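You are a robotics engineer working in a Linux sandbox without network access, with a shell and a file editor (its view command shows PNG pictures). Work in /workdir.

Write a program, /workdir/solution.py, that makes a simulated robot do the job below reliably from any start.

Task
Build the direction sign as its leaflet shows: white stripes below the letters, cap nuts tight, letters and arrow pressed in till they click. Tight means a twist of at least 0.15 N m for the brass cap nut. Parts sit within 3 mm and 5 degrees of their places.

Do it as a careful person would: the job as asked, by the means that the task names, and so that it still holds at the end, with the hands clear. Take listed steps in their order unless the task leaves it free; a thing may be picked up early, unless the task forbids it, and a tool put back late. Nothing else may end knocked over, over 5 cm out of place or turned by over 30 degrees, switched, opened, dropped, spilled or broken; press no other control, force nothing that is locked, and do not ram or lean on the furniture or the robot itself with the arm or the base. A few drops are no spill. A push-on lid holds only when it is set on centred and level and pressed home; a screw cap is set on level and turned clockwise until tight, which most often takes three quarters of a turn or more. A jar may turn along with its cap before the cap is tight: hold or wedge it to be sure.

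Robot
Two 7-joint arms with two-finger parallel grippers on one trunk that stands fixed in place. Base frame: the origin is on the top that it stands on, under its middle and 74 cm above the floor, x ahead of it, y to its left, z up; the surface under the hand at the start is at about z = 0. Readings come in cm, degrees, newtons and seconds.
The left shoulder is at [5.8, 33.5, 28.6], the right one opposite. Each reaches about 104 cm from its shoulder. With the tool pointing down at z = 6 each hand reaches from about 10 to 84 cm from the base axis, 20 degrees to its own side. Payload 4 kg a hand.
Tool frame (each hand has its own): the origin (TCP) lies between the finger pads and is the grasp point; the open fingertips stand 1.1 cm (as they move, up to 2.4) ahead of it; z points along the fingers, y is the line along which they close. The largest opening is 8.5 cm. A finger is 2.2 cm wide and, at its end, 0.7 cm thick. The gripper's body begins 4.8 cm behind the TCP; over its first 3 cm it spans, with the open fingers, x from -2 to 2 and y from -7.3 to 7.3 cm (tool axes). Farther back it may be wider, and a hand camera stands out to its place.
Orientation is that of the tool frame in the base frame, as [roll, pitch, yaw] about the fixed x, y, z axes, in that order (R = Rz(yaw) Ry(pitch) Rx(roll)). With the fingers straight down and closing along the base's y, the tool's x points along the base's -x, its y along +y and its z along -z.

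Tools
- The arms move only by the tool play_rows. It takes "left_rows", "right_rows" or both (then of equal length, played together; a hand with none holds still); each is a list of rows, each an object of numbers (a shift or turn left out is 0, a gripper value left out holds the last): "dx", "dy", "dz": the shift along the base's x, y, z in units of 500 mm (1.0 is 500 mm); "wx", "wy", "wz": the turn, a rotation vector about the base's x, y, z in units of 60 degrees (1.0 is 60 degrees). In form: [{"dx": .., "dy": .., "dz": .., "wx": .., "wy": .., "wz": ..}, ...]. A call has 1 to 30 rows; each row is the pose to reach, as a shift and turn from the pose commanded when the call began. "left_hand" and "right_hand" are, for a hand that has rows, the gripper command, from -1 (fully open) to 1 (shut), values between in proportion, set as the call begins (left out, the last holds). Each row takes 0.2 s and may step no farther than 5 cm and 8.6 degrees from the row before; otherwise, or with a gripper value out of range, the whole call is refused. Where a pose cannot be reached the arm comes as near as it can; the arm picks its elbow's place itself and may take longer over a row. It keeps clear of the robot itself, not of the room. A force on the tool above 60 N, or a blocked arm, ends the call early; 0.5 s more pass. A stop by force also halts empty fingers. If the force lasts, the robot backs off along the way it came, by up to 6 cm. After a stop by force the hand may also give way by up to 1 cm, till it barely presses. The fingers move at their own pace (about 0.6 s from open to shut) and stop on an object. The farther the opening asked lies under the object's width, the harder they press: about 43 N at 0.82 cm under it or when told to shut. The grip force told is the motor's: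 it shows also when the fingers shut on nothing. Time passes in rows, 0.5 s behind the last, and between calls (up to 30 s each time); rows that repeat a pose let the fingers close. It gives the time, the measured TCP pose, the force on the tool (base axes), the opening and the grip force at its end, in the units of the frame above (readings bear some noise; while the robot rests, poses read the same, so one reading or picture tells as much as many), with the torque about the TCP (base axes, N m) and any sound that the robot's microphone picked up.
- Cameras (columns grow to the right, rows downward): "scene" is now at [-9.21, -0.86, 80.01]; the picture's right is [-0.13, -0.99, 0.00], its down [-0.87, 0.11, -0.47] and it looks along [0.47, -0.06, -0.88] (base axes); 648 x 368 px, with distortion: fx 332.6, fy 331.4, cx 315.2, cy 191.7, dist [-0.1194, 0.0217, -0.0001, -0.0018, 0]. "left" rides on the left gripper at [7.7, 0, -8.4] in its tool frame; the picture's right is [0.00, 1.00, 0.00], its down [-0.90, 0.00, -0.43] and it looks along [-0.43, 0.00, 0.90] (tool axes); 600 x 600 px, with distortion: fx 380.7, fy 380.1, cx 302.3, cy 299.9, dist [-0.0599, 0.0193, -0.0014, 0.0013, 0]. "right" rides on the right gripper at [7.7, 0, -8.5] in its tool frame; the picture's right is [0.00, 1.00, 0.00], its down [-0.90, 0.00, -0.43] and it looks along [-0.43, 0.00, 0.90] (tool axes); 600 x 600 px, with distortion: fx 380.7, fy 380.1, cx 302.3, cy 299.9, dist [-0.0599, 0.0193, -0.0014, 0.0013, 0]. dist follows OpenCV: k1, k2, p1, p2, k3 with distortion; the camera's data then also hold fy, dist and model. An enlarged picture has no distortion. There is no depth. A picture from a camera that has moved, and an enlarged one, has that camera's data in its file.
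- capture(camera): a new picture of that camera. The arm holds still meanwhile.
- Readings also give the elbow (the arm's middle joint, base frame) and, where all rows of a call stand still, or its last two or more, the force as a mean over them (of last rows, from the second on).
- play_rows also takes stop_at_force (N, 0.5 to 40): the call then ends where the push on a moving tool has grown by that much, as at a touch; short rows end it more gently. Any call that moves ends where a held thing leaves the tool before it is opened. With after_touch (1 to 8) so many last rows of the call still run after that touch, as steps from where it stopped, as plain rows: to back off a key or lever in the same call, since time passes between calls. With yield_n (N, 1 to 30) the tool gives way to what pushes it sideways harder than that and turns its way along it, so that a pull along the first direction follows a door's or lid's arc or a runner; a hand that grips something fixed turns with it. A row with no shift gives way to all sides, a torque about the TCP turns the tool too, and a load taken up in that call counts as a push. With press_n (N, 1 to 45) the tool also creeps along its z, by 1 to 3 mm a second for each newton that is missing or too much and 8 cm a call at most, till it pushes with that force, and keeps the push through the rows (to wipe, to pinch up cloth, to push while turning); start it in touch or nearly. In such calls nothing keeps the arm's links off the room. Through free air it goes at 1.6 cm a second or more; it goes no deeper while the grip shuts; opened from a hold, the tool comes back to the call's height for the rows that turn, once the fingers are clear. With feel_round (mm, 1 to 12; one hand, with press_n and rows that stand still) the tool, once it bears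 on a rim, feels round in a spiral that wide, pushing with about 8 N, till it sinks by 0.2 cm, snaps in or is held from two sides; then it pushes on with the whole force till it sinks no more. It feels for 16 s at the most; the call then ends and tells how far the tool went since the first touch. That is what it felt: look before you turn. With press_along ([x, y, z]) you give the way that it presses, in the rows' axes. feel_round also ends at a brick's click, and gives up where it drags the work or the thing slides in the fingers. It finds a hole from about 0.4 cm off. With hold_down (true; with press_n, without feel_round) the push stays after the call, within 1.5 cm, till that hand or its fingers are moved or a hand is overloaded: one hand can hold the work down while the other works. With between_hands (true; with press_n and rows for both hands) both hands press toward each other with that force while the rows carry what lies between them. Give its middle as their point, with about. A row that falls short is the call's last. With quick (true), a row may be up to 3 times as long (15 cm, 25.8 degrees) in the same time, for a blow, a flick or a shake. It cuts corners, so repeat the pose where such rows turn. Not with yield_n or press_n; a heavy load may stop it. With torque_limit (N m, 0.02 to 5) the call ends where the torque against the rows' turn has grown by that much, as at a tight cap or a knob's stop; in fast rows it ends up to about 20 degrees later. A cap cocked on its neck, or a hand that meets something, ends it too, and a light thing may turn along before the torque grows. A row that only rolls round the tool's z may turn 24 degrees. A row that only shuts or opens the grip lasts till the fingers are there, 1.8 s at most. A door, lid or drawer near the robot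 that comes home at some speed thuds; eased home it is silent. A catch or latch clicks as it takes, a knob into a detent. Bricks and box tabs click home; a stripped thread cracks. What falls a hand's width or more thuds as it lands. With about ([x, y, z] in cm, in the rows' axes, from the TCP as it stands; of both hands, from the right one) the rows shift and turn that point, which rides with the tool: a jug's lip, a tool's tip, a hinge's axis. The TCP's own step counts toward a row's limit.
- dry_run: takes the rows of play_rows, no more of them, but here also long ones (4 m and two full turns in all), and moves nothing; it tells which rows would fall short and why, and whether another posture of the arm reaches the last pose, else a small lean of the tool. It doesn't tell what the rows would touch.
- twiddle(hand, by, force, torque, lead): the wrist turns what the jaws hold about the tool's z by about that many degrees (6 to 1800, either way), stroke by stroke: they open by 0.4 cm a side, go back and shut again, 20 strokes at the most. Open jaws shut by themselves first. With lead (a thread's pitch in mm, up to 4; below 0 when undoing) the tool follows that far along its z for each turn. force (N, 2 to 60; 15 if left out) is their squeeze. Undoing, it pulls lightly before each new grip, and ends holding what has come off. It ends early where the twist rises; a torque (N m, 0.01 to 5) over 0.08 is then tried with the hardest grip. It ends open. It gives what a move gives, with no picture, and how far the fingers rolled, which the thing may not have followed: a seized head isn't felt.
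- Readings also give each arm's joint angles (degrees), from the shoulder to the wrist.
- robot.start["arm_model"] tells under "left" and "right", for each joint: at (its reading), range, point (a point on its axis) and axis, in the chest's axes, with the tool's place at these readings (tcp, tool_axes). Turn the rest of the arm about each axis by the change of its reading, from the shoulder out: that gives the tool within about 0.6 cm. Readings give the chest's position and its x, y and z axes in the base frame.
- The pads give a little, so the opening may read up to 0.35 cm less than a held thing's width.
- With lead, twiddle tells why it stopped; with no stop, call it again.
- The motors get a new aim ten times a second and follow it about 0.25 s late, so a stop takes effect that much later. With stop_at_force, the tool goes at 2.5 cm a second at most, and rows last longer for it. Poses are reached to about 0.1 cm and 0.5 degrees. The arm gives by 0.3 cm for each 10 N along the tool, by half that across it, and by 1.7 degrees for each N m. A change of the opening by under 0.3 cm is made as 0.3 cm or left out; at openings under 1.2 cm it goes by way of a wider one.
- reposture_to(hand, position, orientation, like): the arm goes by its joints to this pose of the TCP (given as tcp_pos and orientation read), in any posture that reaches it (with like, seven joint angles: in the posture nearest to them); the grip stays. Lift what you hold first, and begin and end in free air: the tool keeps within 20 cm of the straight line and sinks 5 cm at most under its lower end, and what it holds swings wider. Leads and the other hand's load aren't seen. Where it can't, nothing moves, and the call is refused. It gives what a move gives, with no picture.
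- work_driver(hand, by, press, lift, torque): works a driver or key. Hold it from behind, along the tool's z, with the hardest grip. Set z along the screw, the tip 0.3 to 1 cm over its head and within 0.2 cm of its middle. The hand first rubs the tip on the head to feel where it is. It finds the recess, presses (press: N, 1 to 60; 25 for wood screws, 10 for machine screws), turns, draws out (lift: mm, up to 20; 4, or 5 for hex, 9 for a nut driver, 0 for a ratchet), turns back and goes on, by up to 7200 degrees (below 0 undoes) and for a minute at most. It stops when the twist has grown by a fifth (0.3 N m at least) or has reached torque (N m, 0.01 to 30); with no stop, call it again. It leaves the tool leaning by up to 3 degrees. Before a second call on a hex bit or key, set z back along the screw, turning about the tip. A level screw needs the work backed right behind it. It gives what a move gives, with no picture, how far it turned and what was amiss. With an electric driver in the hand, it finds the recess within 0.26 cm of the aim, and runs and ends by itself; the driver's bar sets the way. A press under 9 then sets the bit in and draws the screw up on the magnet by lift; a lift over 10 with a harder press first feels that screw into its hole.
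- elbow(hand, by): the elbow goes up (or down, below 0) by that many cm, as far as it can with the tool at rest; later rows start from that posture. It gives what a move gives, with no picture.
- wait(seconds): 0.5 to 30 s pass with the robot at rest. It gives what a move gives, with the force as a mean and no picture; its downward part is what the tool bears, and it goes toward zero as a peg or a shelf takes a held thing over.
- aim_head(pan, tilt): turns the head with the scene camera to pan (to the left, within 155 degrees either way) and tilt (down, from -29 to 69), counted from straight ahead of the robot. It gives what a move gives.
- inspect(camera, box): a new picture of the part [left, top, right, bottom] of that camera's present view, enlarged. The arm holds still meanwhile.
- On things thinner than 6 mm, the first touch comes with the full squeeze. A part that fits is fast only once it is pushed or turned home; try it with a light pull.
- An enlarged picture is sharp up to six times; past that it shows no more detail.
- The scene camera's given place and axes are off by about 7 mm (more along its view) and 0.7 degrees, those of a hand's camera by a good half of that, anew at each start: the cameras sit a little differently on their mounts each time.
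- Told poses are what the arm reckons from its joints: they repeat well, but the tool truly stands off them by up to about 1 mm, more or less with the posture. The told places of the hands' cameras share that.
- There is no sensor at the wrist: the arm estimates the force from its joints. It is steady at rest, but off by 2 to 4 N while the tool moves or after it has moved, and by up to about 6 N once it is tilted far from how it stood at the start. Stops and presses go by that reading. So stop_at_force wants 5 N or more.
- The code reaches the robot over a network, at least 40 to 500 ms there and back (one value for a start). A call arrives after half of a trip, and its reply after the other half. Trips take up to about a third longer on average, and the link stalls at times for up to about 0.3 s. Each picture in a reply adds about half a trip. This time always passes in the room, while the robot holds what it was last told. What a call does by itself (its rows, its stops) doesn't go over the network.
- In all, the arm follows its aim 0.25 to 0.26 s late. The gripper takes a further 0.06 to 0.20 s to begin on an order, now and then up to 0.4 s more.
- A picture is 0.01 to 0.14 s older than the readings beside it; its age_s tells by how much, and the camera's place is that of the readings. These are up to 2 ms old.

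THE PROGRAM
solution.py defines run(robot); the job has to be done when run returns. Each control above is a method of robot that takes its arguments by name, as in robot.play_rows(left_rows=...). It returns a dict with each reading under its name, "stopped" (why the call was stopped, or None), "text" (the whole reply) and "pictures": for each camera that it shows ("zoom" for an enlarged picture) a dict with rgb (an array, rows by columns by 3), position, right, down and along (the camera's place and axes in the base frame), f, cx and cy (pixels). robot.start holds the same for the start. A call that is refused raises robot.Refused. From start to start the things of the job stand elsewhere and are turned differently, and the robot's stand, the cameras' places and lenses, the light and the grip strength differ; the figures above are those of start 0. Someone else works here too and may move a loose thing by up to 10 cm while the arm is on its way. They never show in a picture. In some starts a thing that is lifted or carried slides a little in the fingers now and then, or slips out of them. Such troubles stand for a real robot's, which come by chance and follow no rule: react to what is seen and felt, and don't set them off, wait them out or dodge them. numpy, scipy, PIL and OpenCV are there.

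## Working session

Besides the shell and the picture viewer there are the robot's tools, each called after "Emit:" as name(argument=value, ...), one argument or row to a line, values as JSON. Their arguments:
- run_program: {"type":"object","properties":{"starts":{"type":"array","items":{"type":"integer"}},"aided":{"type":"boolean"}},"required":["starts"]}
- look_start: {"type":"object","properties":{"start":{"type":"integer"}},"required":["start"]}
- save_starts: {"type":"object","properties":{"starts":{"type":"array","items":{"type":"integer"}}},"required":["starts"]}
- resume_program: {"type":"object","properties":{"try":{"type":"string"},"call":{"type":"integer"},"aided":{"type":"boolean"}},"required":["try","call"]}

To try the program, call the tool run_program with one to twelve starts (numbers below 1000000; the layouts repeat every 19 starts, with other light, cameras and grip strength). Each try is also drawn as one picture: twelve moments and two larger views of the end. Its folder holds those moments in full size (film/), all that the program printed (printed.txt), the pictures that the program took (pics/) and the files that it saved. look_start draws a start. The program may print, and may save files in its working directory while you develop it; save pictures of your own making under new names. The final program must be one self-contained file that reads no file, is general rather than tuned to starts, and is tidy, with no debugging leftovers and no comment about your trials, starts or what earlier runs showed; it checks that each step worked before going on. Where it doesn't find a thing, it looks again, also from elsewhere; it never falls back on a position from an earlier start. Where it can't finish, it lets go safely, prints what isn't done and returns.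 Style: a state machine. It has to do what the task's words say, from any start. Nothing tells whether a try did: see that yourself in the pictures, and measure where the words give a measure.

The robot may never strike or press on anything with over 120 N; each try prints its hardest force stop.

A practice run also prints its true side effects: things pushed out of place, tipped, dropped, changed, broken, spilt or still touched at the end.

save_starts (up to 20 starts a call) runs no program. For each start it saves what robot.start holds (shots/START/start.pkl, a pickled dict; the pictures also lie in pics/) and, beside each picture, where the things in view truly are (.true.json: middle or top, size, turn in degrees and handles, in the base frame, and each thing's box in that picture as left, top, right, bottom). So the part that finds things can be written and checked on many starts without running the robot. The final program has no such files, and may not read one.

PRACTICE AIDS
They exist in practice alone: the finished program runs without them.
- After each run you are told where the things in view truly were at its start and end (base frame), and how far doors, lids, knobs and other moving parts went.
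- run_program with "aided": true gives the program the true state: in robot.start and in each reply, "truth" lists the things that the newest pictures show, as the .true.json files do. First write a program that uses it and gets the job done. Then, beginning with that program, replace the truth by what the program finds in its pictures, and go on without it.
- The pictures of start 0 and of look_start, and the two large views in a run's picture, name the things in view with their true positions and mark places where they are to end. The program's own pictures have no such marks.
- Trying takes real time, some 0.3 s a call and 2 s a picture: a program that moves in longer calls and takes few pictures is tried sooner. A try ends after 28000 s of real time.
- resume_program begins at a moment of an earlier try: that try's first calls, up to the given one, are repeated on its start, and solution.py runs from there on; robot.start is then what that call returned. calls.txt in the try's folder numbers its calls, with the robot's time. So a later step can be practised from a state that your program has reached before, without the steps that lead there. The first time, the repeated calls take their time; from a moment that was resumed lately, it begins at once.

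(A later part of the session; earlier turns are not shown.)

```bash
cd /workdir && cat src/45_fitting.py src/50_bench.py src/55_grasps.py
```

```text
# ---------------------------------------------------------------- fitting shapes to pictures

FREE = (5, 5, 5, 60, 60, 60)                # how far a fit may leave its guess: x, y, z and the turns about them
LEVEL = (5, 5, 0.1, 0.3, 0.3, 60)
COARSE_TO_FINE = (0.3, 0.2, 0.13, 0.08, 0.05, 0.03, 0.02)


class Edges:
    """The colour edges that a picture shows near the edges of a shape at a pose."""

    def __init__(self, picture, shape, frame, reach, cover=()):
        self.picture = picture
        local, directions = shape.edges_seen_from(apply(inverse(frame), picture.eye))
        points = apply(frame, local)
        pixels = picture.project(points)
        along = (picture.project(points + 0.01 * directions @ frame[:3, :3].T) - pixels) * 100
        self.scale = picture.scale(points.mean(axis=0)) if len(points) else 1.0
        keep = picture.shows(points, cover) & (np.linalg.norm(along, axis=1) > 0.25 * self.scale)
        self.local, self.pixels, along = local[keep], pixels[keep], unit(along[keep])
        self.normals = along[:, ::-1] * (1, -1)
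        self.lengthwise = np.abs(directions[keep, 0]) > 0.9
        self.width = max(reach * self.scale, 0.7)
        if not len(self.local):
            self.offsets = self.strengths = np.zeros((0, 1))
            return
        step = max(0.5, self.width / 6)
        offsets = np.arange(-17, 18) * step
        lines = self.pixels[:, None] + offsets[:, None] * self.normals[:, None]
        blur = float(np.clip(step, 1.0, 2.5))
        colours = sum(picture.sample(lines + k * blur * along[:, None], blur) for k in (-1.5, 0, 1.5)) / 3
        slope = np.linalg.norm(colours[:, 2:] - colours[:, :-2], axis=2) / (2 * step) * math.hypot(blur, 0.8)
        before, peak, after = slope[:, :-2], slope[:, 1:-1], slope[:, 2:]
        self.offsets = offsets[2:-2] + step * np.clip((after - before) / np.maximum(2 * (2 * peak - before - after), 1e-9), -0.5, 0.5)
        faint = 1.25 + 0.025 * colours[:, 2:-2].mean(axis=2)
        self.strengths = np.where((peak >= before) & (peak > after), peak ** 2 / (peak ** 2 + faint ** 2), 0)

    def match(self, frame):
        """The points, how far the picture's edges lie from them in pixels, and how sure that is."""
        points = apply(frame, self.local)
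        moved = np.sum((self.picture.project(points) - self.pixels) * self.normals, axis=1)
        apart = self.offsets - moved[:, None]
        weights = self.strengths * np.exp(-0.5 * (apart / self.width) ** 2)
        total = weights.sum(axis=1)
        return points, (weights * apart).sum(axis=1) / np.maximum(total, 1e-9), np.minimum(total, 1)

    def slopes(self, points):
        """How the points' pixels move along the normals as the points move."""
        view = self.picture.frame
        local = apply(inverse(view), points)
        across = self.normals * self.picture.focal / local[:, 2:]
        return np.c_[across, -np.sum(across * local[:, :2], axis=1) / local[:, 2]] @ view[:3, :3].T


def twist_rows(slopes, points, frame):
    """Slopes by a shift and a turn in a frame's own axes."""
    rotation = frame[:3, :3]
    return np.c_[slopes @ rotation, np.cross(points - frame[:3, 3], slopes) @ rotation * math.pi / 180]


def twist_between(first, second):
    change = inverse(first) @ second
    return np.r_[change[:3, 3], np.degrees(cv2.Rodrigues(change[:3, :3])[0][:, 0])]


def twisted(frame, twist):
    return frame @ pose(twist[:3], turn(twist[3:]))


def adjust(items, pictures, reaches=COARSE_TO_FINE, camera=None, cover=()):
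    """Fits (shape, guess, freedom) items to the pictures, and with them a camera's correction if one
    is given. Returns the poses."""
    guesses = [guess for _, guess, _ in items] + ([np.eye(4)] if camera else [])
    frames = guesses[:len(items)] + ([camera.correction] if camera else [])
    stiffness = 1 / np.concatenate([freedom for _, _, freedom in items] + ([(1, 1, 1, 1, 1, 1)] if camera else [])) ** 2
    for reach in reaches:
        found = [(k, Edges(picture, item[0], frames[k], reach, cover)) for k, item in enumerate(items) for picture in pictures]
        for _ in range(3):
            normal = np.diag(stiffness)
            pull = -stiffness * np.concatenate([twist_between(*pair) for pair in zip(guesses, frames)])
            for k, edges in found:
                points, apart, sure = edges.match(frames[k])
                slopes = edges.slopes(points)
                rows = np.zeros((len(points), len(pull)))
                rows[:, 6 * k:6 * k + 6] = twist_rows(slopes, points, frames[k])
                if camera:
                    rows[:, -6:] = -twist_rows(slopes, points, edges.picture.frame)
                weights = sure / (1.5 * edges.width) ** 2
                normal += rows.T @ (rows * weights[:, None])
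                pull += rows.T @ (apart * weights)
            change = np.linalg.solve(normal, pull).reshape(-1, 6)
            frames = [twisted(frame, twist) for frame, twist in zip(frames, change)]
            if camera:
                camera.correction = frames[-1]
    return frames[:len(items)]


def support(shape, frame, pictures, cover=(), reach=0.03):
    """How much of a shape's edges the pictures bear out, from 0 to 1."""
    shares = []
    for picture in pictures:
        sure = Edges(picture, shape, frame, reach, cover).match(frame)[2]
        shares.append(sure.sum() / max(len(sure), 25))
    return float(np.mean(shares))


def firm_support(shape, frame, pictures, cover=()):
    """The support of the edges along a long shape or that of the others, whichever is less."""
    edges = [Edges(picture, shape, frame, 0.04, cover) for picture in pictures]
    sure = np.concatenate([found.match(frame)[2] for found in edges])
    lengthwise = np.concatenate([found.lengthwise for found in edges])
    return min(sure[group].sum() / max(group.sum(), 12) for group in (lengthwise, ~lengthwise))


def merit(shape, frame, pictures, cover=()):
    """The edge points that the pictures bear out, less the ones that they do not; for comparing poses."""
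    return sum(np.sum(2 * Edges(picture, shape, frame, 0.025, cover).match(frame)[2] - 1.2) for picture in pictures)


def fit(shape, guess, pictures, freedom=FREE, reaches=COARSE_TO_FINE, cover=()):
    frame, = adjust([(shape, guess, np.array(freedom, float))], pictures, reaches, cover=cover)
    return frame, support(shape, frame, pictures, cover)


# ---------------------------------------------------------------- what lies on the table

ROUND = ("barrel", "nut")
KIT = {"barrel": 4, "nut": 4, **dict.fromkeys(LETTERS, 1)}
ORDER = ("barrel", "green", "blue", "nut", "I", "E", "X", "T", "W", "C", "arrow")
SLAT_LEVEL = PLATE_TOP + BARREL_HEIGHT


def seats(kind):
    """Where parts of this kind belong, relative to the plate."""
    if kind in ROUND:
        return [shift(*stud, PLATE_TOP if kind == "barrel" else SLAT_LEVEL + SLAT_THICKNESS) for stud in STUDS]
    if kind in ROW_ACROSS:
        return [shift(0, ROW_ACROSS[kind], SLAT_LEVEL)]
    colour, place = LETTERS[kind][:2]
    return [seats(colour)[0] @ shift(place, 0, SLAT_THICKNESS)]


def entry_depth(kind):
    """How far above its seat a part meets its studs or holes."""
    return PIN_LENGTH if kind in LETTERS else STUD_TOP - seats(kind)[0][2, 3]


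def in_place(kind, off):
    """Whether a part that is so far off its seat is on its studs or in its holes."""
    return np.linalg.norm(off[:2, 3]) < 0.25 and -0.4 < off[2, 3] < (0.85 if kind == "nut" else 0.5) and angle_between(off[:3, 2], UP) < 6


class Part:
    def __init__(self, kind, frame):
        self.kind, self.shape, self.frame = kind, SHAPES[kind], frame
        self.worth = 1.0        # how well the picture matched
        self.failures = 0

    @property
    def middle(self):
        return apply(self.frame, self.shape.middle)


def equivalents(kind, frame):
    """The poses in which a part of this kind looks the same as in the given one."""
    if kind in ("X", "I"):
        return [frame, frame @ spin(z=180)]
    if kind not in ROUND:
        return [frame]
    axis = frame[:3, 2]
    level = unit(np.cross(UP, axis)) if abs(axis[2]) < 0.98 else unit(np.cross(axis, (1, 0, 0)))
    frame = pose(frame[:3, 3], np.c_[np.cross(level, axis), level, axis])
    frames = [frame @ spin(z=angle) for angle in range(0, 360, 30)]
    if kind == "barrel":
        frames += [other @ shift(z=BARREL_HEIGHT) @ spin(y=180) for other in frames]
    return frames


class Bench:
    """The things on the table, as far as they have been seen."""

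    def __init__(self):
        self.fixtures = []      # the wooden board and the slats' rests
        self.plate = None
        self.loose = []
        self.built = []         # the parts on the plate; their frames are relative to it

    def fitted(self):
        """The built parts where they now are."""
        return [Part(part.kind, self.plate.frame @ part.frame) for part in self.built]

    def studs(self):
        return [Part("stud", self.plate.frame @ shift(*stud)) for stud in STUDS] if self.plate else []

    def sign(self):
        """Shapes and poses of the plate and of what is built on it."""
        return [(part.shape, part.frame) for part in [self.plate] + self.fitted()] if self.plate else []

    def whole_sign(self):
        """The plate and what is built on it as one shape."""
        return Shape(*self.plate.shape.prisms, *(part.shape.prisms[0].moved(part.frame[:3, 3]) for part in self.built))

    def of_kind(self, kind):
        return [part for part in self.loose if part.kind == kind]

    def free_seats(self, kind):
        taken = [part.middle for part in self.built if part.kind == kind]
        return [seat for seat in seats(kind) if all(np.linalg.norm(seat[:3, 3] - middle) > 3 for middle in taken)]

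    def seat_of(self, part):
        """The free seat that a loose part is in, or None."""
        for seat in self.free_seats(part.kind):
            for frame in equivalents(part.kind, part.frame):
                off = inverse(self.plate.frame @ seat) @ frame
                if in_place(part.kind, off) and abs(heading(off)) < 20:
                    return seat
        return None

    def to_do(self):
        return [kind for kind in ORDER if self.free_seats(kind)]

    def wanted(self):
        """The kinds of small parts that are not built in yet, with their numbers."""
        left = {kind: count - sum(part.kind == kind for part in self.built) for kind, count in KIT.items()}
        return {kind: count for kind, count in left.items() if count}

    def things(self, without=None):
        return [(part.shape, part.frame) for part in self.fixtures + self.loose if part is not without] + self.sign()

    def gap(self, points, without=None, matters=3.0):
        """Distance of points from the table and the things on it, right as far as it matters."""
        gaps = points[..., 2].copy()
        middle = points.reshape(-1, 3).mean(axis=0)
        spread = np.linalg.norm(points - middle, axis=-1).max()
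        for shape, frame in self.things(without):
            back = inverse(frame)
            if box_gap(apply(back, middle), shape.low, shape.high) < spread + matters:
                gaps = np.minimum(gaps, shape.gap(apply(back, points)))
        return gaps

# ---------------------------------------------------------------- choosing a grasp

FINGER_PLAY = 0.8           # the fingers open this much wider than the part
FINGER_MARGIN = 0.12        # and keep this far from other things
HOVER = 4.0                 # the hand comes in from this far
MOST_TILT = 51.0
FIRST_STROKE = 135          # a nut is turned by so much before it is let go for the first time
DETOUR = 3.0                # what it costs to put a part down on the way
DEPTHS = np.arange(-2.5, 0.95, 0.05)
OFFSETS = np.arange(-2, 3) * 0.275


class Pinch:
    """Two opposite faces of a part that the fingers can hold, from the given angles round their normal."""

    def __init__(self, shape, origin, width, angles, rotation=np.eye(4), offsets=(0,), cost=0.0):
        self.frame = shift(*origin) @ rotation @ spin(y=180)
        self.width, self.angles, self.offsets, self.cost = width, angles, offsets, cost
        x, z = (values.ravel() for values in np.meshgrid(np.arange(-2.45, 2.5, 0.1), np.arange(-1.45, 1.5, 0.1)))
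        self.faces = [np.c_[x, z][shape.gap(apply(self.frame, np.c_[x, np.full(len(x), side * (width / 2 - 0.05)), z])) < 0.01]
                      for side in (-1, 1)]
        self.best = self.area(0, 0, DEPTHS[-1])

    def area(self, angle, offset, depth):
        """How much of the smaller face the pads cover."""
        cosine, sine = math.cos(math.radians(angle)), math.sin(math.radians(angle))
        return min(np.sum((np.abs(x * cosine - z * sine - offset) < FINGER_WIDTH / 2) & (x * sine + z * cosine < depth))
                   for x, z in (face.T for face in self.faces))

    def depths(self, frame, angle, gap):
        """For each of the offsets, how far past the faces' middle the fingertips may go."""
        x = np.arange(-6, 7) * 0.275
        outer = FINGER_PLAY / 2 + FINGER_THICKNESS + 0.25 * np.maximum(-DEPTHS, 0)
        y = np.array([-1, 1])[:, None, None] * (self.width / 2 + np.array([0, 0.5, 1])[:, None] * outer)
        points = np.stack(np.broadcast_arrays(x[:, None, None], y.reshape(6, -1), DEPTHS), axis=-1)
        blocked = (gap(apply(frame @ self.frame @ spin(y=angle), points)) < FINGER_MARGIN).any(axis=1)
        limits = np.where(blocked.any(axis=1), DEPTHS[blocked.argmax(axis=1)] - 0.05, DEPTHS[-1])
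        return {offset: limits[np.abs(x - offset) < FINGER_WIDTH / 2 + 0.01].min() for offset in self.offsets}


class Grasp:
    def __init__(self, pinch, angle, offset, depth, flipped):
        self.pinch, self.angle, self.offset, self.depth, self.flipped = pinch, angle, offset, depth, flipped
        self.width = pinch.width
        self.tool = (pinch.frame @ spin(y=angle) @ shift(x=offset, z=depth - finger_reach(pinch.width))
                     @ spin(z=180 * flipped))
        self.quality = min(1.0, pinch.area(angle, offset, depth) / pinch.best)


def pinches_of(kind):
    shape = SHAPES[kind]
    slight, any_way = (0, 12, -12, 24, -24), (0, 15, -15, 30, -30, 45, -45, 90, -90, 135, -135, 180)
    if kind == "barrel":
        return [Pinch(shape, (0, 0, 0.9), 1.88, any_way[:7], offsets=OFFSETS)]
    if kind == "nut":
        return [Pinch(shape, (0, 0, 0.6), NUT_WIDTH, any_way, offsets=OFFSETS)]
    if kind == "I":
        return [Pinch(shape, (0, 0, 0.6), 4.2, any_way + (40, -40, 50, -50), offsets=OFFSETS),
                Pinch(shape, (0, 0, 0.6), 1.2, slight, spin(z=90), cost=1.0),
                Pinch(shape, (0, 0, 0.6), 1.2, (0, 180), spin(y=90) @ spin(z=90), cost=1.0)]
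    if kind == "arrow":
        return [Pinch(shape, (-1.2, 0, 0.6), 1.2, slight)]
    if kind in LETTERS:
        return [Pinch(shape, (0.3 * (kind == "C"), 0, 0.6), 4.2, slight)]
    return [Pinch(shape, (along, 0, 0.3), 5.8, slight, cost=abs(along) / 3) for along in (0, 3, -3, 6, -6)]


PINCHES = {kind: pinches_of(kind) for kind in (*LETTERS, *ROW_ACROSS, *ROUND)}


class Transfer:
    """One hand takes a part from one pose to another; the poses are the ones that the grasp refers to."""

    def __init__(self, hand, grasp, start, goal, cost):
        self.hand, self.grasp, self.start, self.goal, self.cost = hand, grasp, start, goal, cost


class Planner:
    """Finds transfers for a part. What it works out for one pose is kept for the next search."""

    def __init__(self, body, bench, part, hidden):
        self.body, self.bench, self.part = body, bench, part
        self.hidden = hidden        # points of the table that no picture has shown
        self.known = {}

    def gap(self, points):
        return self.bench.gap(points, self.part)

    def remembered(self, key, work_out):
            self.known[key] = work_out()

    def hand_fits(self, hand, tool, roll):
        """The arm's posture at a tool pose and its cost, if the hand is clear of the things there
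        and can roll on by so much."""
        if self.body.arms[hand].span(tool) is None:
            return None, math.inf
        gaps = self.gap(apply(tool, HAND_SPHERES[:-2, :3])) - HAND_SPHERES[:-2, 3]
        if gaps.min() < 0.2:
            return None, math.inf
        posture, cost = self.body.reach(hand, [tool @ shift(z=-HOVER), shift(z=HOVER + 2) @ tool]
                                        + [tool @ spin(z=angle) for angle in range(0, roll + 1, 45)])
        return posture, cost + max(0.0, 1.5 - gaps.min())

    def options(self, frames, pinch, angle):
        """The poses in which a pinch can be had from an angle, with the tool's tilt and the depths."""
        found = []
        for frame in frames:
            tilt = angle_between((frame @ pinch.frame @ spin(y=angle))[:3, 2], -UP)
            if tilt < MOST_TILT:
                key = (frame.round(3).tobytes(), id(pinch), angle)
                found.append((frame, tilt, self.remembered(key, lambda: pinch.depths(frame, angle, self.gap)), key))
        return found

    def transfer(self, starts, goals, straight=False, leeway=0.0, limit=math.inf, least=0.25):
        """The best transfer between any of the poses that costs less than the limit. The fingers may
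        go so much leeway deeper than there is room for at the goal."""
        best = None
        ways = [(pinch.cost + abs(angle) / 60, pinch, angle) for pinch in PINCHES[self.part.kind]
                for angle in pinch.angles if not (straight and angle)]
        for base, pinch, angle in sorted(ways, key=lambda way: way[0]):
            if base >= limit:
                break
            places = self.options(goals, pinch, angle)
            picks = self.options(starts, pinch, angle) if places else []
            pairs = []
            for pick in picks:
                for place in places:
                    depths = [(offset, round(min(pick[2][offset], place[2][offset] + leeway), 2)) for offset in pinch.offsets]
                    grasps = [self.remembered((id(pinch), angle, *depth), lambda: [Grasp(pinch, angle, *depth, flipped) for flipped in (0, 1)])
                              for depth in depths if not (straight and depth[0])]
                    both = max(grasps, key=lambda pair: pair[0].quality - 0.1 * abs(pair[0].offset))
                    if both[0].quality >= least:
                        cost = base + 6 * (1 - both[0].quality) ** 2 + (pick[1] + place[1]) / 40
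                        pairs += [(cost, grasp, pick, place) for grasp in both]
            for cost, grasp, pick, place in sorted(pairs, key=lambda pair: pair[0]):
                if cost >= limit:
                    break
                for hand in HANDS:
                    ends = []
                    for (frame, _, _, key), roll in ((pick, 0), (place, FIRST_STROKE * straight)):
                        ends.append(self.remembered((hand, grasp.flipped, key), lambda: self.hand_fits(hand, frame @ grasp.tool, roll)))
                        if ends[-1][0] is None:
                            break
                    else:
                        total = cost + ends[0][1] + ends[1][1] + np.abs(ends[0][0] - ends[1][0]).max() / 300
                        if total < limit:
                            best, limit = Transfer(hand, grasp, pick[0], place[0], total), total
        return best

    def resting_poses(self):
        """How the part can be put down on the way, with its middle over the origin."""
        kind = self.part.kind
        if kind == "I":
            return [shift(z=0.6) @ spin(y=90) @ shift(z=-0.6)]
        if kind == "nut":
            return [np.eye(4), shift(z=NUT_WIDTH / 2) @ spin(y=90) @ shift(z=-0.6)]
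        return [shift(z=PIN_LENGTH if kind in LETTERS else 0)]

    def free_spots(self):
        """Places on the table with room round them, the ones that both hands reach best first."""
        x, y = (values.ravel() for values in np.meshgrid(np.arange(14, 58, 2.0), np.arange(-50, 51, 2.0)))
        spots = np.c_[x, y, np.zeros(len(x))]
        ring = np.pad(circle(1, corners=12), ((0, 0), (0, 1)))
        radius = min(self.part.shape.radius, 3.2) + 1.8
        round_about = spots[:, None] + np.concatenate([ring * radius, ring * radius / 2, [(0, 0, 0)]]) + (0, 0, 0.7)
        free = (self.gap(round_about).min(axis=1) > 0.69) & (self.body.room.gap(spots + (0, 0, 12)) > 6)
        free &= self.body.room.on_table(spots, 8)
        free &= (np.linalg.norm(spots[:, None, :2] - self.hidden[:, :2], axis=2) > 3).all(axis=1)
        awkward = sum(np.abs(np.linalg.norm(spots[:, :2] - arm.shoulder[:2], axis=1) - 45) ** 2 for arm in self.body.arms.values())
        chosen = []
        for spot in spots[free][np.argsort(awkward[free])]:
            if all(np.linalg.norm(spot - other) > 7 for other in chosen):
                chosen.append(spot)
        return chosen[:14]

    def by_way_of_table(self, starts, goals, straight, leeway, limit):
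        """The first of two transfers that get the part to its goal by way of a spot on the table."""
        best = None
        for spot in self.free_spots():
            for rest in self.resting_poses():
                for yaw in range(0, 360, 30) if self.part.kind not in ROUND or rest[2, 2] < 0.5 else (0,):
                    frame = pose(spot) @ spin(z=yaw) @ rest
                    if self.gap(apply(shift(z=0.3) @ frame, self.part.shape.edges[:, :3])).min() < 0.25:
                        continue
                    between = equivalents(self.part.kind, frame)
                    second = self.transfer(between, goals, straight, leeway, limit)
                    first = second and self.transfer(starts, between, limit=limit - second.cost, least=0.15)
                    if first:
                        best, limit = first, first.cost + second.cost
                        best.cost = limit
            if best:
                break
        return best

    def plan(self, goals, straight=False, leeway=0.0):
        """The next transfer, and whether it ends at one of the goals."""
        starts = equivalents(self.part.kind, self.part.frame)
        goals = [frame for goal in goals for frame in equivalents(self.part.kind, goal)]
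        direct = self.transfer(starts, goals, straight, leeway)
        if direct is None or direct.cost > DETOUR + 3:
            detour = self.by_way_of_table(starts, goals, straight, leeway, direct.cost - DETOUR if direct else math.inf)
            if detour:
                return detour, False
        if direct is None:
            raise Trouble(f"there is no way to take the {self.part.kind} to its place")
        return direct, True
```

```bash
cd /workdir && cat src/60_finding.py src/62_small.py src/70_eyes.py
```

```text
# ---------------------------------------------------------------- finding the large things

def likeness(kind, bluer, greener, brighter):
    """From 0 to 1, how much colours, taken relative to the table's, look like a kind of thing."""
    if kind == "green":
        return ramp(greener, 0.15, 0.4) * ramp(greener - bluer, -0.25, -0.05)
    if kind == "blue":
        return ramp(bluer, 0.5, 0.8) * ramp(bluer - greener, 0.25, 0.45)
    if kind == "board":
        return ramp(greener, -0.08, -0.18)
    if kind == "nut":
        return ramp(bluer, -0.4, -0.7) * ramp(greener - 0.3 * bluer, -0.1, -0.02)
    grey = ramp(bluer, 0.04, 0.12) * ramp(bluer, 0.65, 0.5) * ramp(greener, 0.35, 0.25)
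    return grey * ramp(brighter, -0.1, -0.4) if kind == "plate" else grey


def best_patch(plan, evidence, length, width, yaws):
    """The rectangle that stands out most from the rim round it, and by how much, up to 1."""
    signed = ((2 * evidence - 1) * plan.visible).astype(np.float32)
    half = math.ceil((math.hypot(length, width) / 2 + 2.5) * plan.scale)
    offsets = np.stack(np.meshgrid(*[np.arange(-half, half + 1) / plan.scale] * 2), axis=-1)
    best = (-1.0, None)
    for yaw in yaws:
        gaps = box_gap(offsets @ turn((0, 0, yaw))[:2, :2], (-length / 2, -width / 2), (length / 2, width / 2))
        inside = ramp(gaps * plan.scale, 0.5, -0.5)
        rim = (gaps < 1.5) - inside
        kernel = (inside / inside.sum() - rim / rim.sum()) / 2
        _, score, _, pixel = cv2.minMaxLoc(cv2.filter2D(signed, -1, kernel, borderType=cv2.BORDER_CONSTANT))
        if score > best[0]:
            best = (score, pose(plan.places(pixel) * (1, 1, 0)) @ spin(z=yaw))
    return best


def table_cells(plan, room):
    """Cells that most likely show the bare table."""
    cells = plan.visible & (room.on_table(plan.cells) if room.table else box_gap(plan.cells, (0, -40, -9), (50, 40, 9)) < 0)
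    if cells.sum() < 50:
        return cells
    bluer, greener, brighter = plan.colours
    cells &= (greener > -0.2) & (greener < 0.15) & (brighter > np.percentile(brighter[cells], 80) - 0.7)
    counts, bins = np.histogram(bluer[cells], np.arange(-0.8, 0.3, 0.02))
    return cells & (np.abs(bluer - bins[np.convolve(counts, (1, 2, 3, 2, 1), "same").argmax()]) < 0.08)


def find_large(kind, picture, room, low, high, bearing=()):
    """The pose of the board, the plate or a slat that lies between two corners, or None.
    It may bear things of other kinds."""
    shape, slat = SHAPES[kind], kind in ROW_ACROSS
    plan = Plan(picture, low, high, REST_TOP * slat + shape.top, 2.5)
    table = table_cells(plan, room)
    if not table.any():
        return None
    evidence = np.max([likeness(name, *plan.unlike(table)) for name in (kind, *bearing)], axis=0)
    yaws = (0,) if kind == "board" else range(-180, 0, 3)
    score, frame = best_patch(plan, evidence, *(shape.high - shape.low)[:2], yaws)
    DEBUG("large", kind, round(score, 2))
    if score < 0.5:
        return None
    ways = [shift(z=REST_TOP * slat) @ frame @ spin(z=yaw) for yaw in (0, 180)[:1 + slat]]
    found, share = max((fit(shape, way, [picture], LEVEL, (0.4, 0.3, 0.2, 0.1, 0.05)) for way in ways), key=lambda way: way[1])
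    if slat and share < 0.6:        # it may have left its rests and lie at any height and slant
        for way, level in itertools.product(ways, (0, 1.5, 3, 4.5)):
            ray = way[:3, 3] - picture.eye
            other, better = fit(shape, pose(ray * (level - REST_TOP) / ray[2]) @ way, [picture], (3, 3, 1, 5, 5, 5),
                                (0.8, 0.6, 0.4, 0.3, 0.2, 0.1, 0.05))
            if better > share + 0.1:
                found, share = other, better - 0.1
    DEBUG("large fit", kind, found[:3, 3].round(1), round(heading(found)), round(angle_between(found[:3, 2], UP), 1), round(share, 2))
    return found


def find_leaflet(picture, room):
    """The frame in the middle of the leaflet's foot, or None."""
    low, high = room.table
    plan = Plan(picture, (15, low[1]), high, 0.0, 2.5)
    bluer, greener, brighter = plan.unlike(table_cells(plan, room))
    paper = ramp(bluer, 0.03, 0.09) * ramp(bluer, 0.45, 0.35) * ramp(brighter, -0.6, -0.35)
    signed = ((2 * paper - 1) * plan.visible).astype(np.float32)
    offsets = np.stack(np.meshgrid(*[np.arange(-62, 63) / plan.scale] * 2), axis=-1)
    best = (0.4, None)
    for yaw in np.arange(-30, 30.1, 1.5):
        x, y = np.moveaxis(offsets @ turn((0, 0, yaw))[:2, :2], -1, 0)
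        sheet = (x > 0) & (x < 2.5) & (np.abs(y) < LEAFLET_WIDTH / 2)
        rim = (x > -1.5) & (x < 2.5) & (np.abs(y) < LEAFLET_WIDTH / 2 + 2) & ~sheet
        kernel = (sheet / sheet.sum() - rim / rim.sum()) / 2
        _, score, _, pixel = cv2.minMaxLoc(cv2.filter2D(signed, -1, kernel, borderType=cv2.BORDER_CONSTANT))
        if score > best[0]:
            best = (score, pose(plan.places(pixel)) @ spin(z=yaw))
    DEBUG("leaflet", round(best[0], 2))
    return best[1]

# ---------------------------------------------------------------- finding the small parts

def lying_poses(kind):
    """The ways that a part can lie, with its middle over the origin: the usual, the leaning and the rare ones."""
    shape = SHAPES[kind]

    def resting(down):
        axis = np.cross(down, -UP) if abs(down[2]) < 0.9999 else np.array([0, 1.0, 0])
        frame = spin(*unit(axis) * angle_between(down, -UP)) @ shift(*-shape.middle)
        return shift(z=-apply(frame, shape.corners)[:, 2].min()) @ frame

    if kind in ROUND:
        return [resting(-UP)], [], [resting(np.array([1.0, 0, 0]))]
    hull, weight = ConvexHull(shape.corners).equations, shape.filling.mean(axis=0)
    downs = [-UP]
    for plane in hull:
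        foot = weight - (plane[:3] @ weight + plane[3]) * plane[:3]
        if (hull[:, :3] @ foot + hull[:, 3]).max() < 0.005 and all(angle_between(plane[:3], down) > 8 for down in downs):
            downs.append(plane[:3])
    usual = [abs(down[0]) > 0.9 if kind == "I" else down[2] < -0.9 for down in downs]
    upright = np.array([1.0, 0, 0]) if kind == "I" else -UP
    leaning = [turn(upright * lean) @ turn((0, 27, 0)) @ upright for lean in range(0, 360, 45)]
    return ([resting(down) for down, often in zip(downs, usual) if often], [resting(down) for down in leaning],
            [resting(down) for down, often in zip(downs, usual) if not often])


LYING = {kind: lying_poses(kind) for kind in KIT}


def brought_down(part, frame, eye, bench):
    """The pose moved along the line of sight until the part rests on the table or on a thing."""
    ray = unit(apply(frame, part.shape.middle) - eye)
    points = apply(frame, part.shape.edges[:, :3])
    steps = np.arange(-6, 3, 0.1)
    gaps = bench.gap(points + steps[:, None, None] * ray, part, 0.5).min(axis=1)
    touching = np.flatnonzero(gaps < 0)
    if not len(touching) or touching[0] == 0:
        return frame
    k = touching[0]
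    return pose(ray * np.interp(0, gaps[[k, k - 1]], steps[[k, k - 1]])) @ frame


class Spotter:
    """Looks for small parts in one picture."""

    def __init__(self, picture, bench, room, low, high):
        self.picture, self.bench = picture, bench
        self.plan = plan = Plan(picture, low, high, 1.0, 8)
        self.open = plan.visible & room.on_table(plan.cells, -2)
        table = table_cells(plan, room)
        if table.sum() < 200:
            self.open[:] = False
            table = ~self.open
        colours = plan.unlike(table)
        dark = ~plan.clear_of([(part.shape, part.frame) for part in bench.loose if part.kind in ROW_ACROSS] + bench.sign()[:1], 0.3)
        white = likeness("white", *colours) * np.where(dark, ramp(colours[2], -0.35, -0.1), 1)
        brass = cv2.morphologyEx(likeness("nut", *colours), cv2.MORPH_CLOSE, np.ones((9, 9)))
        self.evidence = {"white": white.astype(np.float32), "brass": brass.astype(np.float32)}
        for part in bench.loose + bench.fitted() + bench.studs():
            if part.kind in ROW_ACROSS:
                self.explain(SHAPES["stripe"], part.frame)
            else:
                self.explain(part.shape, part.frame)

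    def outline(self, shape, frame):
        """The cells that a part covers, as a small mask and the place of its corner."""
        pixels = np.round(self.plan.pixels(apply(frame, shape.skin))).astype(int)
        corner = pixels.min(axis=0) - 1
        mask = np.zeros(pixels.max(axis=0)[::-1] - corner[::-1] + 2, np.uint8)
        mask[pixels[:, 1] - corner[1], pixels[:, 0] - corner[0]] = 1
        return cv2.morphologyEx(mask, cv2.MORPH_CLOSE, np.ones((3, 3)), borderValue=0), corner

    def cells(self, shape, frame):
        mask, corner = self.outline(shape, frame)
        return cv2.warpAffine(mask, np.float32([(1, 0, corner[0]), (0, 1, corner[1])]), self.open.shape[::-1])

    def explain(self, shape, frame):
        covered = cv2.dilate(self.cells(shape, frame), np.ones((7, 7))) > 0
        for evidence in self.evidence.values():
            evidence[covered] = np.minimum(evidence[covered], 0.45)

    def blobs(self):
        """Middles and colours of the patches that nothing explains and that show as a whole, the largest first."""
        found = []
        closed = cv2.dilate((~self.open).astype(np.uint8), np.ones((7, 7)), borderValue=1) > 0
        for colour, evidence in self.evidence.items():
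            mask = cv2.morphologyEx(((evidence > 0.5) & self.open).astype(np.uint8), cv2.MORPH_OPEN, np.ones((4, 4)))
            count, labels, stats, middles = cv2.connectedComponentsWithStats(mask)
            for k in range(1, count):
                area = stats[k, cv2.CC_STAT_AREA] / self.plan.scale ** 2
                if 1.2 < area < 70 and not closed[labels == k].any():
                    found.append((area, colour, stats[k, :4], self.plan.places(middles[k])))
        return sorted(found, key=lambda blob: -blob[0])

    def guesses(self, kinds, colour, box, middle, rarity):
        """Poses whose outlines match a patch, the best first."""
        left, top = np.maximum(box[:2] - 14, 0)
        window = 2 * self.evidence[colour][top:box[1] + box[3] + 14, left:box[0] + box[2] + 14] - 1
        window = cv2.copyMakeBorder(window, *[24] * 4, cv2.BORDER_CONSTANT, value=-1)
        found = []
        for kind in kinds:
            for way in LYING[kind][rarity]:
                for yaw in (0,) if kind in ROUND and not rarity else range(0, 360, 12):
                    frame = pose(middle * (1, 1, 0)) @ spin(z=yaw) @ way
                    mask, corner = self.outline(SHAPES[kind], frame)
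                    if mask.shape[0] <= window.shape[0] and mask.shape[1] <= window.shape[1]:
                        _, score, _, pixel = cv2.minMaxLoc(cv2.matchTemplate(window, mask.astype(np.float32), cv2.TM_CCORR))
                        moved = (np.array(pixel) + (left - 24, top - 24) - corner) / self.plan.scale
                        found.append((score, kind, shift(*moved) @ frame))
        chosen = []
        for score, kind, frame in sorted(found, key=lambda guess: -guess[0]):
            alike = [other for name, other in chosen if name == kind]
            if len(alike) < 3 and not any(np.linalg.norm(twist_between(other, same)[3:]) < 30
                                          for other in alike for same in equivalents(kind, frame)):
                chosen.append((kind, frame))
                if len(chosen) == 5:
                    break
        return chosen

    def judge(self, part, colour, area):
        """Fits a part to the picture; returns how well it explains a patch of this area, from 0 to 1."""
        freedom = (1, 1, 0.3, 2, 2, 0.1) if part.kind in ROUND else (1, 1, 0.3, 15, 15, 30)
        frame = brought_down(part, part.frame, self.picture.eye, self.bench)
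        frame, _ = fit(part.shape, frame, [self.picture], freedom, (0.2, 0.13, 0.08, 0.05, 0.03))
        part.frame = brought_down(part, frame, self.picture.eye, self.bench)
        edges = support(part.shape, frame, [self.picture])
        filled = self.evidence[colour][(self.cells(part.shape, frame) > 0) & self.open]
        DEBUG("   judge", part.kind, part.middle.round(1), round(heading(frame)), round(angle_between(frame[:3, 2], UP)), round(edges, 2), filled.mean().round(2), np.sum(filled > .5) / 64, level=2)
        full = min(1.0, filled.sum() / max(len(filled), 1) / (0.9 if part.kind in LETTERS else 0.7))
        if edges < (0.3 if part.kind == "barrel" else 0.45) or full < 0.6:
            return 0.0
        return edges * full ** 2 * min(1.0, np.sum(filled > 0.5) / self.plan.scale ** 2 / area)

    def parts(self, kinds):
        """The parts of these kinds that the picture shows, apart from the ones explained before."""
        found, hopeless = [], []
        while True:
            blobs = [blob for blob in self.blobs() if not any(np.array_equal(blob[2], box) for box in hopeless)]
            if not blobs:
                return found
            area, colour, box, middle = blobs[0]
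            wanted = [kind for kind in kinds if (kind == "nut") == (colour == "brass")]
            DEBUG("  blob", colour, middle.round(1), round(area, 1), level=2)
            best, worth = None, 0.22
            for rarity, weight in enumerate((1, 0.95, 0.7)):
                for kind, frame in self.guesses(wanted, colour, box, middle, rarity):
                    part = Part(kind, frame)
                    part.worth = weight * self.judge(part, colour, area)
                    if part.worth > worth:
                        best, worth = part, part.worth
                    if worth > 0.85:
                        break
                if worth > 0.55:
                    break
            DEBUG("  ->", best and best.kind, round(worth, 2), level=2)
            if best:
                found.append(best)
                self.explain(best.shape, best.frame)
            else:
                hopeless.append(box)

# ---------------------------------------------------------------- looking

# The furniture, from the middle of the wooden board that is screwed to the table.
TABLE_CORNERS = ((-42.1, -93.5), (38.2, 32.0))
RESTS = {"green": (0.9, -62.0), "blue": (0.9, -71.0)}
HEAD_AIMS = ((-10, 66), (-25, 60), (10, 60), (-10, 50))


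class Eyes:
    """Keeps the bench and the room up to date from pictures."""

    def __init__(self, body, bench):
        self.body, self.bench, self.room = body, bench, body.room
        self.grid = self.unseen = None

    def wide_views(self):
        """Pictures from the head with the arms out of the way, one aim after the other."""
        for hand in HANDS:
            self.body.park(hand)
        for pan, tilt in HEAD_AIMS:
            self.body.aim_head(pan, tilt)
            yield self.body.picture("scene")

    def find_room(self):
        first = self.body.covered(copy.copy(self.body.cameras["scene"].first))
        for picture in itertools.chain([first], self.wide_views()):
            board = find_large("board", picture, Room(), (-5, -90), (80, 80))
            if board is not None:
                self.set_board(board)
                self.room.leaflet = find_leaflet(picture, self.room)
                if self.room.leaflet is not None:
                    return
        raise Trouble("the wooden board and the leaflet were not found")

    def set_board(self, frame):
        self.room.table = tuple(frame[:2, 3] + corner for corner in TABLE_CORNERS)
        self.bench.fixtures = [Part("board", frame)] + [
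            Part("rest", shift(*frame[:2, 3]) @ shift(x + along, y)) for x, y in RESTS.values() for along in (-10.3, 10.3)]

    def find_plate(self):
        slats = [part.kind for part in self.bench.built if part.kind in ROW_ACROSS]
        for picture in self.wide_views():
            frame = find_large("plate", picture, self.room, *self.room.table, slats)
            if frame is not None:
                self.set_plate(frame)
                return
        raise Trouble("the backplate was not found")

    def set_plate(self, frame):
        """The plate looks the same both ways round: it keeps the way that it had, or is read from the robot's side."""
        way = self.bench.plate.frame[:3, 0] if self.bench.plate else (0.2, -1, 0)
        level = shift(*frame[:2, 3]) @ spin(z=heading(frame))
        self.bench.plate = Part("plate", level if level[:3, 0] @ way > 0 else level @ spin(z=180))

    def set_slat(self, colour, picture, low, high):
        frame = find_large(colour, picture, self.room, low, high)
        if frame is not None:
            self.bench.loose = [part for part in self.bench.loose if part.kind != colour] + [Part(colour, frame)]
        return frame is not None

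    def hand_view(self, hand, point, away, yaws, tilts, then=()):
        """Goes to the first of the viewpoints that the hand reaches with ease, and takes a picture."""
        options = []
        for yaw, tilt in itertools.product(yaws, tilts):
            tool = self.body.viewpoint(hand, point, away, yaw, tilt)
            posture, cost = self.body.reach(hand, [tool, *then], TRAVEL_FLOOR)
            if posture is not None and self.body.foreseen(hand, tool, posture).shows(point[None], grow=2).all():
                options.append((cost + 0.05 * len(options), tool))
                if cost < 1:
                    break
        if not options:
            return False
        self.body.travel(hand, min(options, key=lambda option: option[0])[1], then)
        return True

    def calibrate(self, hand, kind):
        """Finds the hand camera's true place from views of a large thing from several sides; returns its pose."""
        camera = self.body.cameras[hand]
        middle = self.bench.fixtures[0].middle + ((*RESTS[kind], 0) if kind in RESTS else 0)
        outward = math.degrees(math.atan2(*(middle - self.body.arms[hand].shoulder)[1::-1]))
        for _ in range(3):
            pictures = []
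            for yaw, tilt, away in ((0, 13, 40), (60, -8, 26), (125, 24, 27), (10, 34, 24), (-55, -8, 28), (-120, 20, 25)):
                yaws, tilts = outward + yaw * np.array([1, 0.8, 0.6, 0.4]), (tilt, (tilt + 13) / 2, 13)
                if self.hand_view(hand, middle, away, yaws, tilts):
                    pictures.append(self.body.picture(hand))
            frame = find_large(kind, pictures[0], self.room, middle[:2] - 32, middle[:2] + 32) if pictures else None
            if frame is None:
                continue
            camera.correction = np.eye(4)
            frame, = adjust([(SHAPES[kind], frame, np.array((3, 3, 0.15, 0.2, 0.2, 5)))], pictures,
                            (0.5, 0.4, 0.3, 0.2, 0.13, 0.08, 0.05, 0.04, 0.03), camera)
            shares = [support(SHAPES[kind], frame, [picture]) for picture in pictures]
            DEBUG("calibrated", hand, twist_between(np.eye(4), camera.correction), frame[:3, 3], np.round(shares, 2))
            if len(pictures) >= 4 and min(shares) > 0.4:
                return frame
            middle = apply(frame, SHAPES[kind].middle)
        raise Trouble(f"the {hand} camera could not be calibrated")

    def tiles(self):
        """Enlarged pictures from the head that cover the table."""
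        wide = next(self.wide_views())
        pixels = wide.project(self.grid)
        size = np.array(wide.rgb.shape[1::-1])
        pixels = pixels[wide.shows(self.grid)]
        low, high, tile = np.maximum(pixels.min(axis=0) - 8, 0), np.minimum(pixels.max(axis=0) + 8, size), size // 3
        counts = np.ceil((high - low - 32) / (tile - 32)).astype(int)
        corners = itertools.product(*(np.linspace(low[k], high[k] - tile[k], counts[k]) for k in (0, 1)))
        return [self.body.picture("scene", (*corner, *(corner + tile))) for corner in map(np.array, corners)
                if (box_gap(pixels, corner + 10, corner + tile - 10) < 0).any()]

    def set_up(self):
        """Finds the room, calibrates the cameras and finds the parts."""
        self.find_room()
        self.set_board(self.calibrate("left", "board"))
        slat = Part("green", self.calibrate("right", "green"))
        x, y = np.meshgrid(*(np.arange(low + 2, high - 1, 2.0) for low, high in zip(*self.room.table)))
        grid = np.c_[x.ravel(), y.ravel(), np.ones(x.size)]
        near = np.min([np.linalg.norm(grid[:, :2] - arm.shoulder[:2], axis=1) for arm in self.body.arms.values()], axis=0)
        self.grid = grid[(near < 80) & (near > 5) & (np.linalg.norm(grid[:, :2], axis=1) > 5) & (self.room.gap(grid) > -1)]
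        tiles = self.tiles()
        adjust([(part.shape, part.frame, np.full(6, 0.01)) for part in (self.bench.fixtures[0], slat)], tiles,
               (0.7, 0.5, 0.3, 0.2, 0.13, 0.08), self.body.cameras["scene"])
        DEBUG("head", twist_between(np.eye(4), self.body.cameras["scene"].correction))
        self.bench.loose = [slat]
        self.survey(tiles)

    def survey(self, tiles=None):
        """Looks over the whole table from the head."""
        self.find_plate()
        wide = next(self.wide_views())
        wide.cover = []
        leaflet = find_leaflet(wide, self.room)
        self.room.leaflet = self.room.leaflet if leaflet is None else leaflet
        for colour in ROW_ACROSS:
            if not any(part.kind == colour for part in self.bench.built):
                self.set_slat(colour, self.body.covered(wide), *self.room.table)
        self.unseen = np.ones(len(self.grid), bool)
        done = []
        for picture in tiles or self.tiles():
            done += self.update(picture, keep=done)

    def update(self, picture, middle=None, radius=40.0, keep=()):
        """Finds the small parts anew that a picture shows in full, round a point; returns them."""
        shown = self.grid[picture.shows(self.grid)]
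        if middle is not None:
            shown = shown[np.abs(shown - middle)[:, :2].max(axis=1) < radius]
        if len(shown) < 4:
            return []
        low, high = shown[:, :2].min(axis=0) - 3, shown[:, :2].max(axis=0) + 3
        ring = np.pad(circle(1, corners=10), ((0, 0), (0, 1)))

        def in_view(points, margin):
            round_about = (points[:, None] + margin * ring).reshape(-1, 3)
            clear = picture.shows(round_about, grow=0.5) & (box_gap(round_about[:, :2], low, high) < 0)
            return clear.reshape(len(points), -1).all(axis=1)

        self.bench.loose = [part for part in self.bench.loose if part.kind not in KIT or part in keep
                            or not in_view(part.middle[None], part.shape.radius + 0.8)[0]]
        found = Spotter(picture, self.bench, self.room, low, high).parts(self.bench.wanted())
        self.bench.loose += found
        self.unseen &= ~in_view(self.grid, 3.0)
        DEBUG("seen", picture.camera.name, *[(part.kind, part.middle.round(1).tolist(), round(part.worth, 2)) for part in found])
        return found

    def hunt(self, kind):
        """The loose parts of a kind. If none is known, looks where no picture has shown the table, then over the
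        whole table from the head, and at last everywhere from close by."""
        if not self.search(kind):
            self.survey()
            if not self.search(kind):
                self.unseen[:] = True
                self.search(kind)
        return self.bench.of_kind(kind)

    def search(self, kind):
        """Looks with the hand cameras at the unseen places until a part of the kind is found."""
        for _ in range(40):
            if self.bench.of_kind(kind) or not self.unseen.any():
                break
            cells = self.grid[self.unseen]
            weights = np.exp(-0.5 * (np.linalg.norm(cells - self.bench.plate.middle, axis=1) / 30) ** 2)
            crowd = np.exp(-0.5 * np.sum((cells[:, None] - cells) ** 2, axis=2) / 3 ** 2) @ weights
            target = cells[crowd.argmax()]
            options = []
            for hand, yaw, tilt in itertools.product(HANDS, range(0, 360, 45), (13, -15, 35)):
                tool = self.body.viewpoint(hand, target, 32, yaw, tilt)
                posture, cost = self.body.reach(hand, [tool], TRAVEL_FLOOR)
                if posture is not None:
                    shown = self.body.foreseen(hand, tool, posture).shows(cells, grow=2.5)
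                    shown &= np.linalg.norm(cells - target, axis=1) < 20
                    cost += np.abs(posture - self.body.posture(hand)).max() / 100
                    options += [(weights[shown].sum() / (6 + cost), hand, tool)] * bool(shown[crowd.argmax()])
            if options:
                _, hand, tool = max(options, key=lambda option: option[0])
                self.body.travel(hand, tool)
                picture = self.body.picture(hand)
                for colour in ROW_ACROSS:
                    if not any(part.kind == colour for part in self.bench.built + self.bench.loose):
                        self.set_slat(colour, picture, target[:2] - 35, target[:2] + 35)
                self.update(picture, target, 26, keep=list(self.bench.loose))
            self.unseen &= np.linalg.norm(self.grid - target, axis=1) > 4
        return self.bench.of_kind(kind)
```

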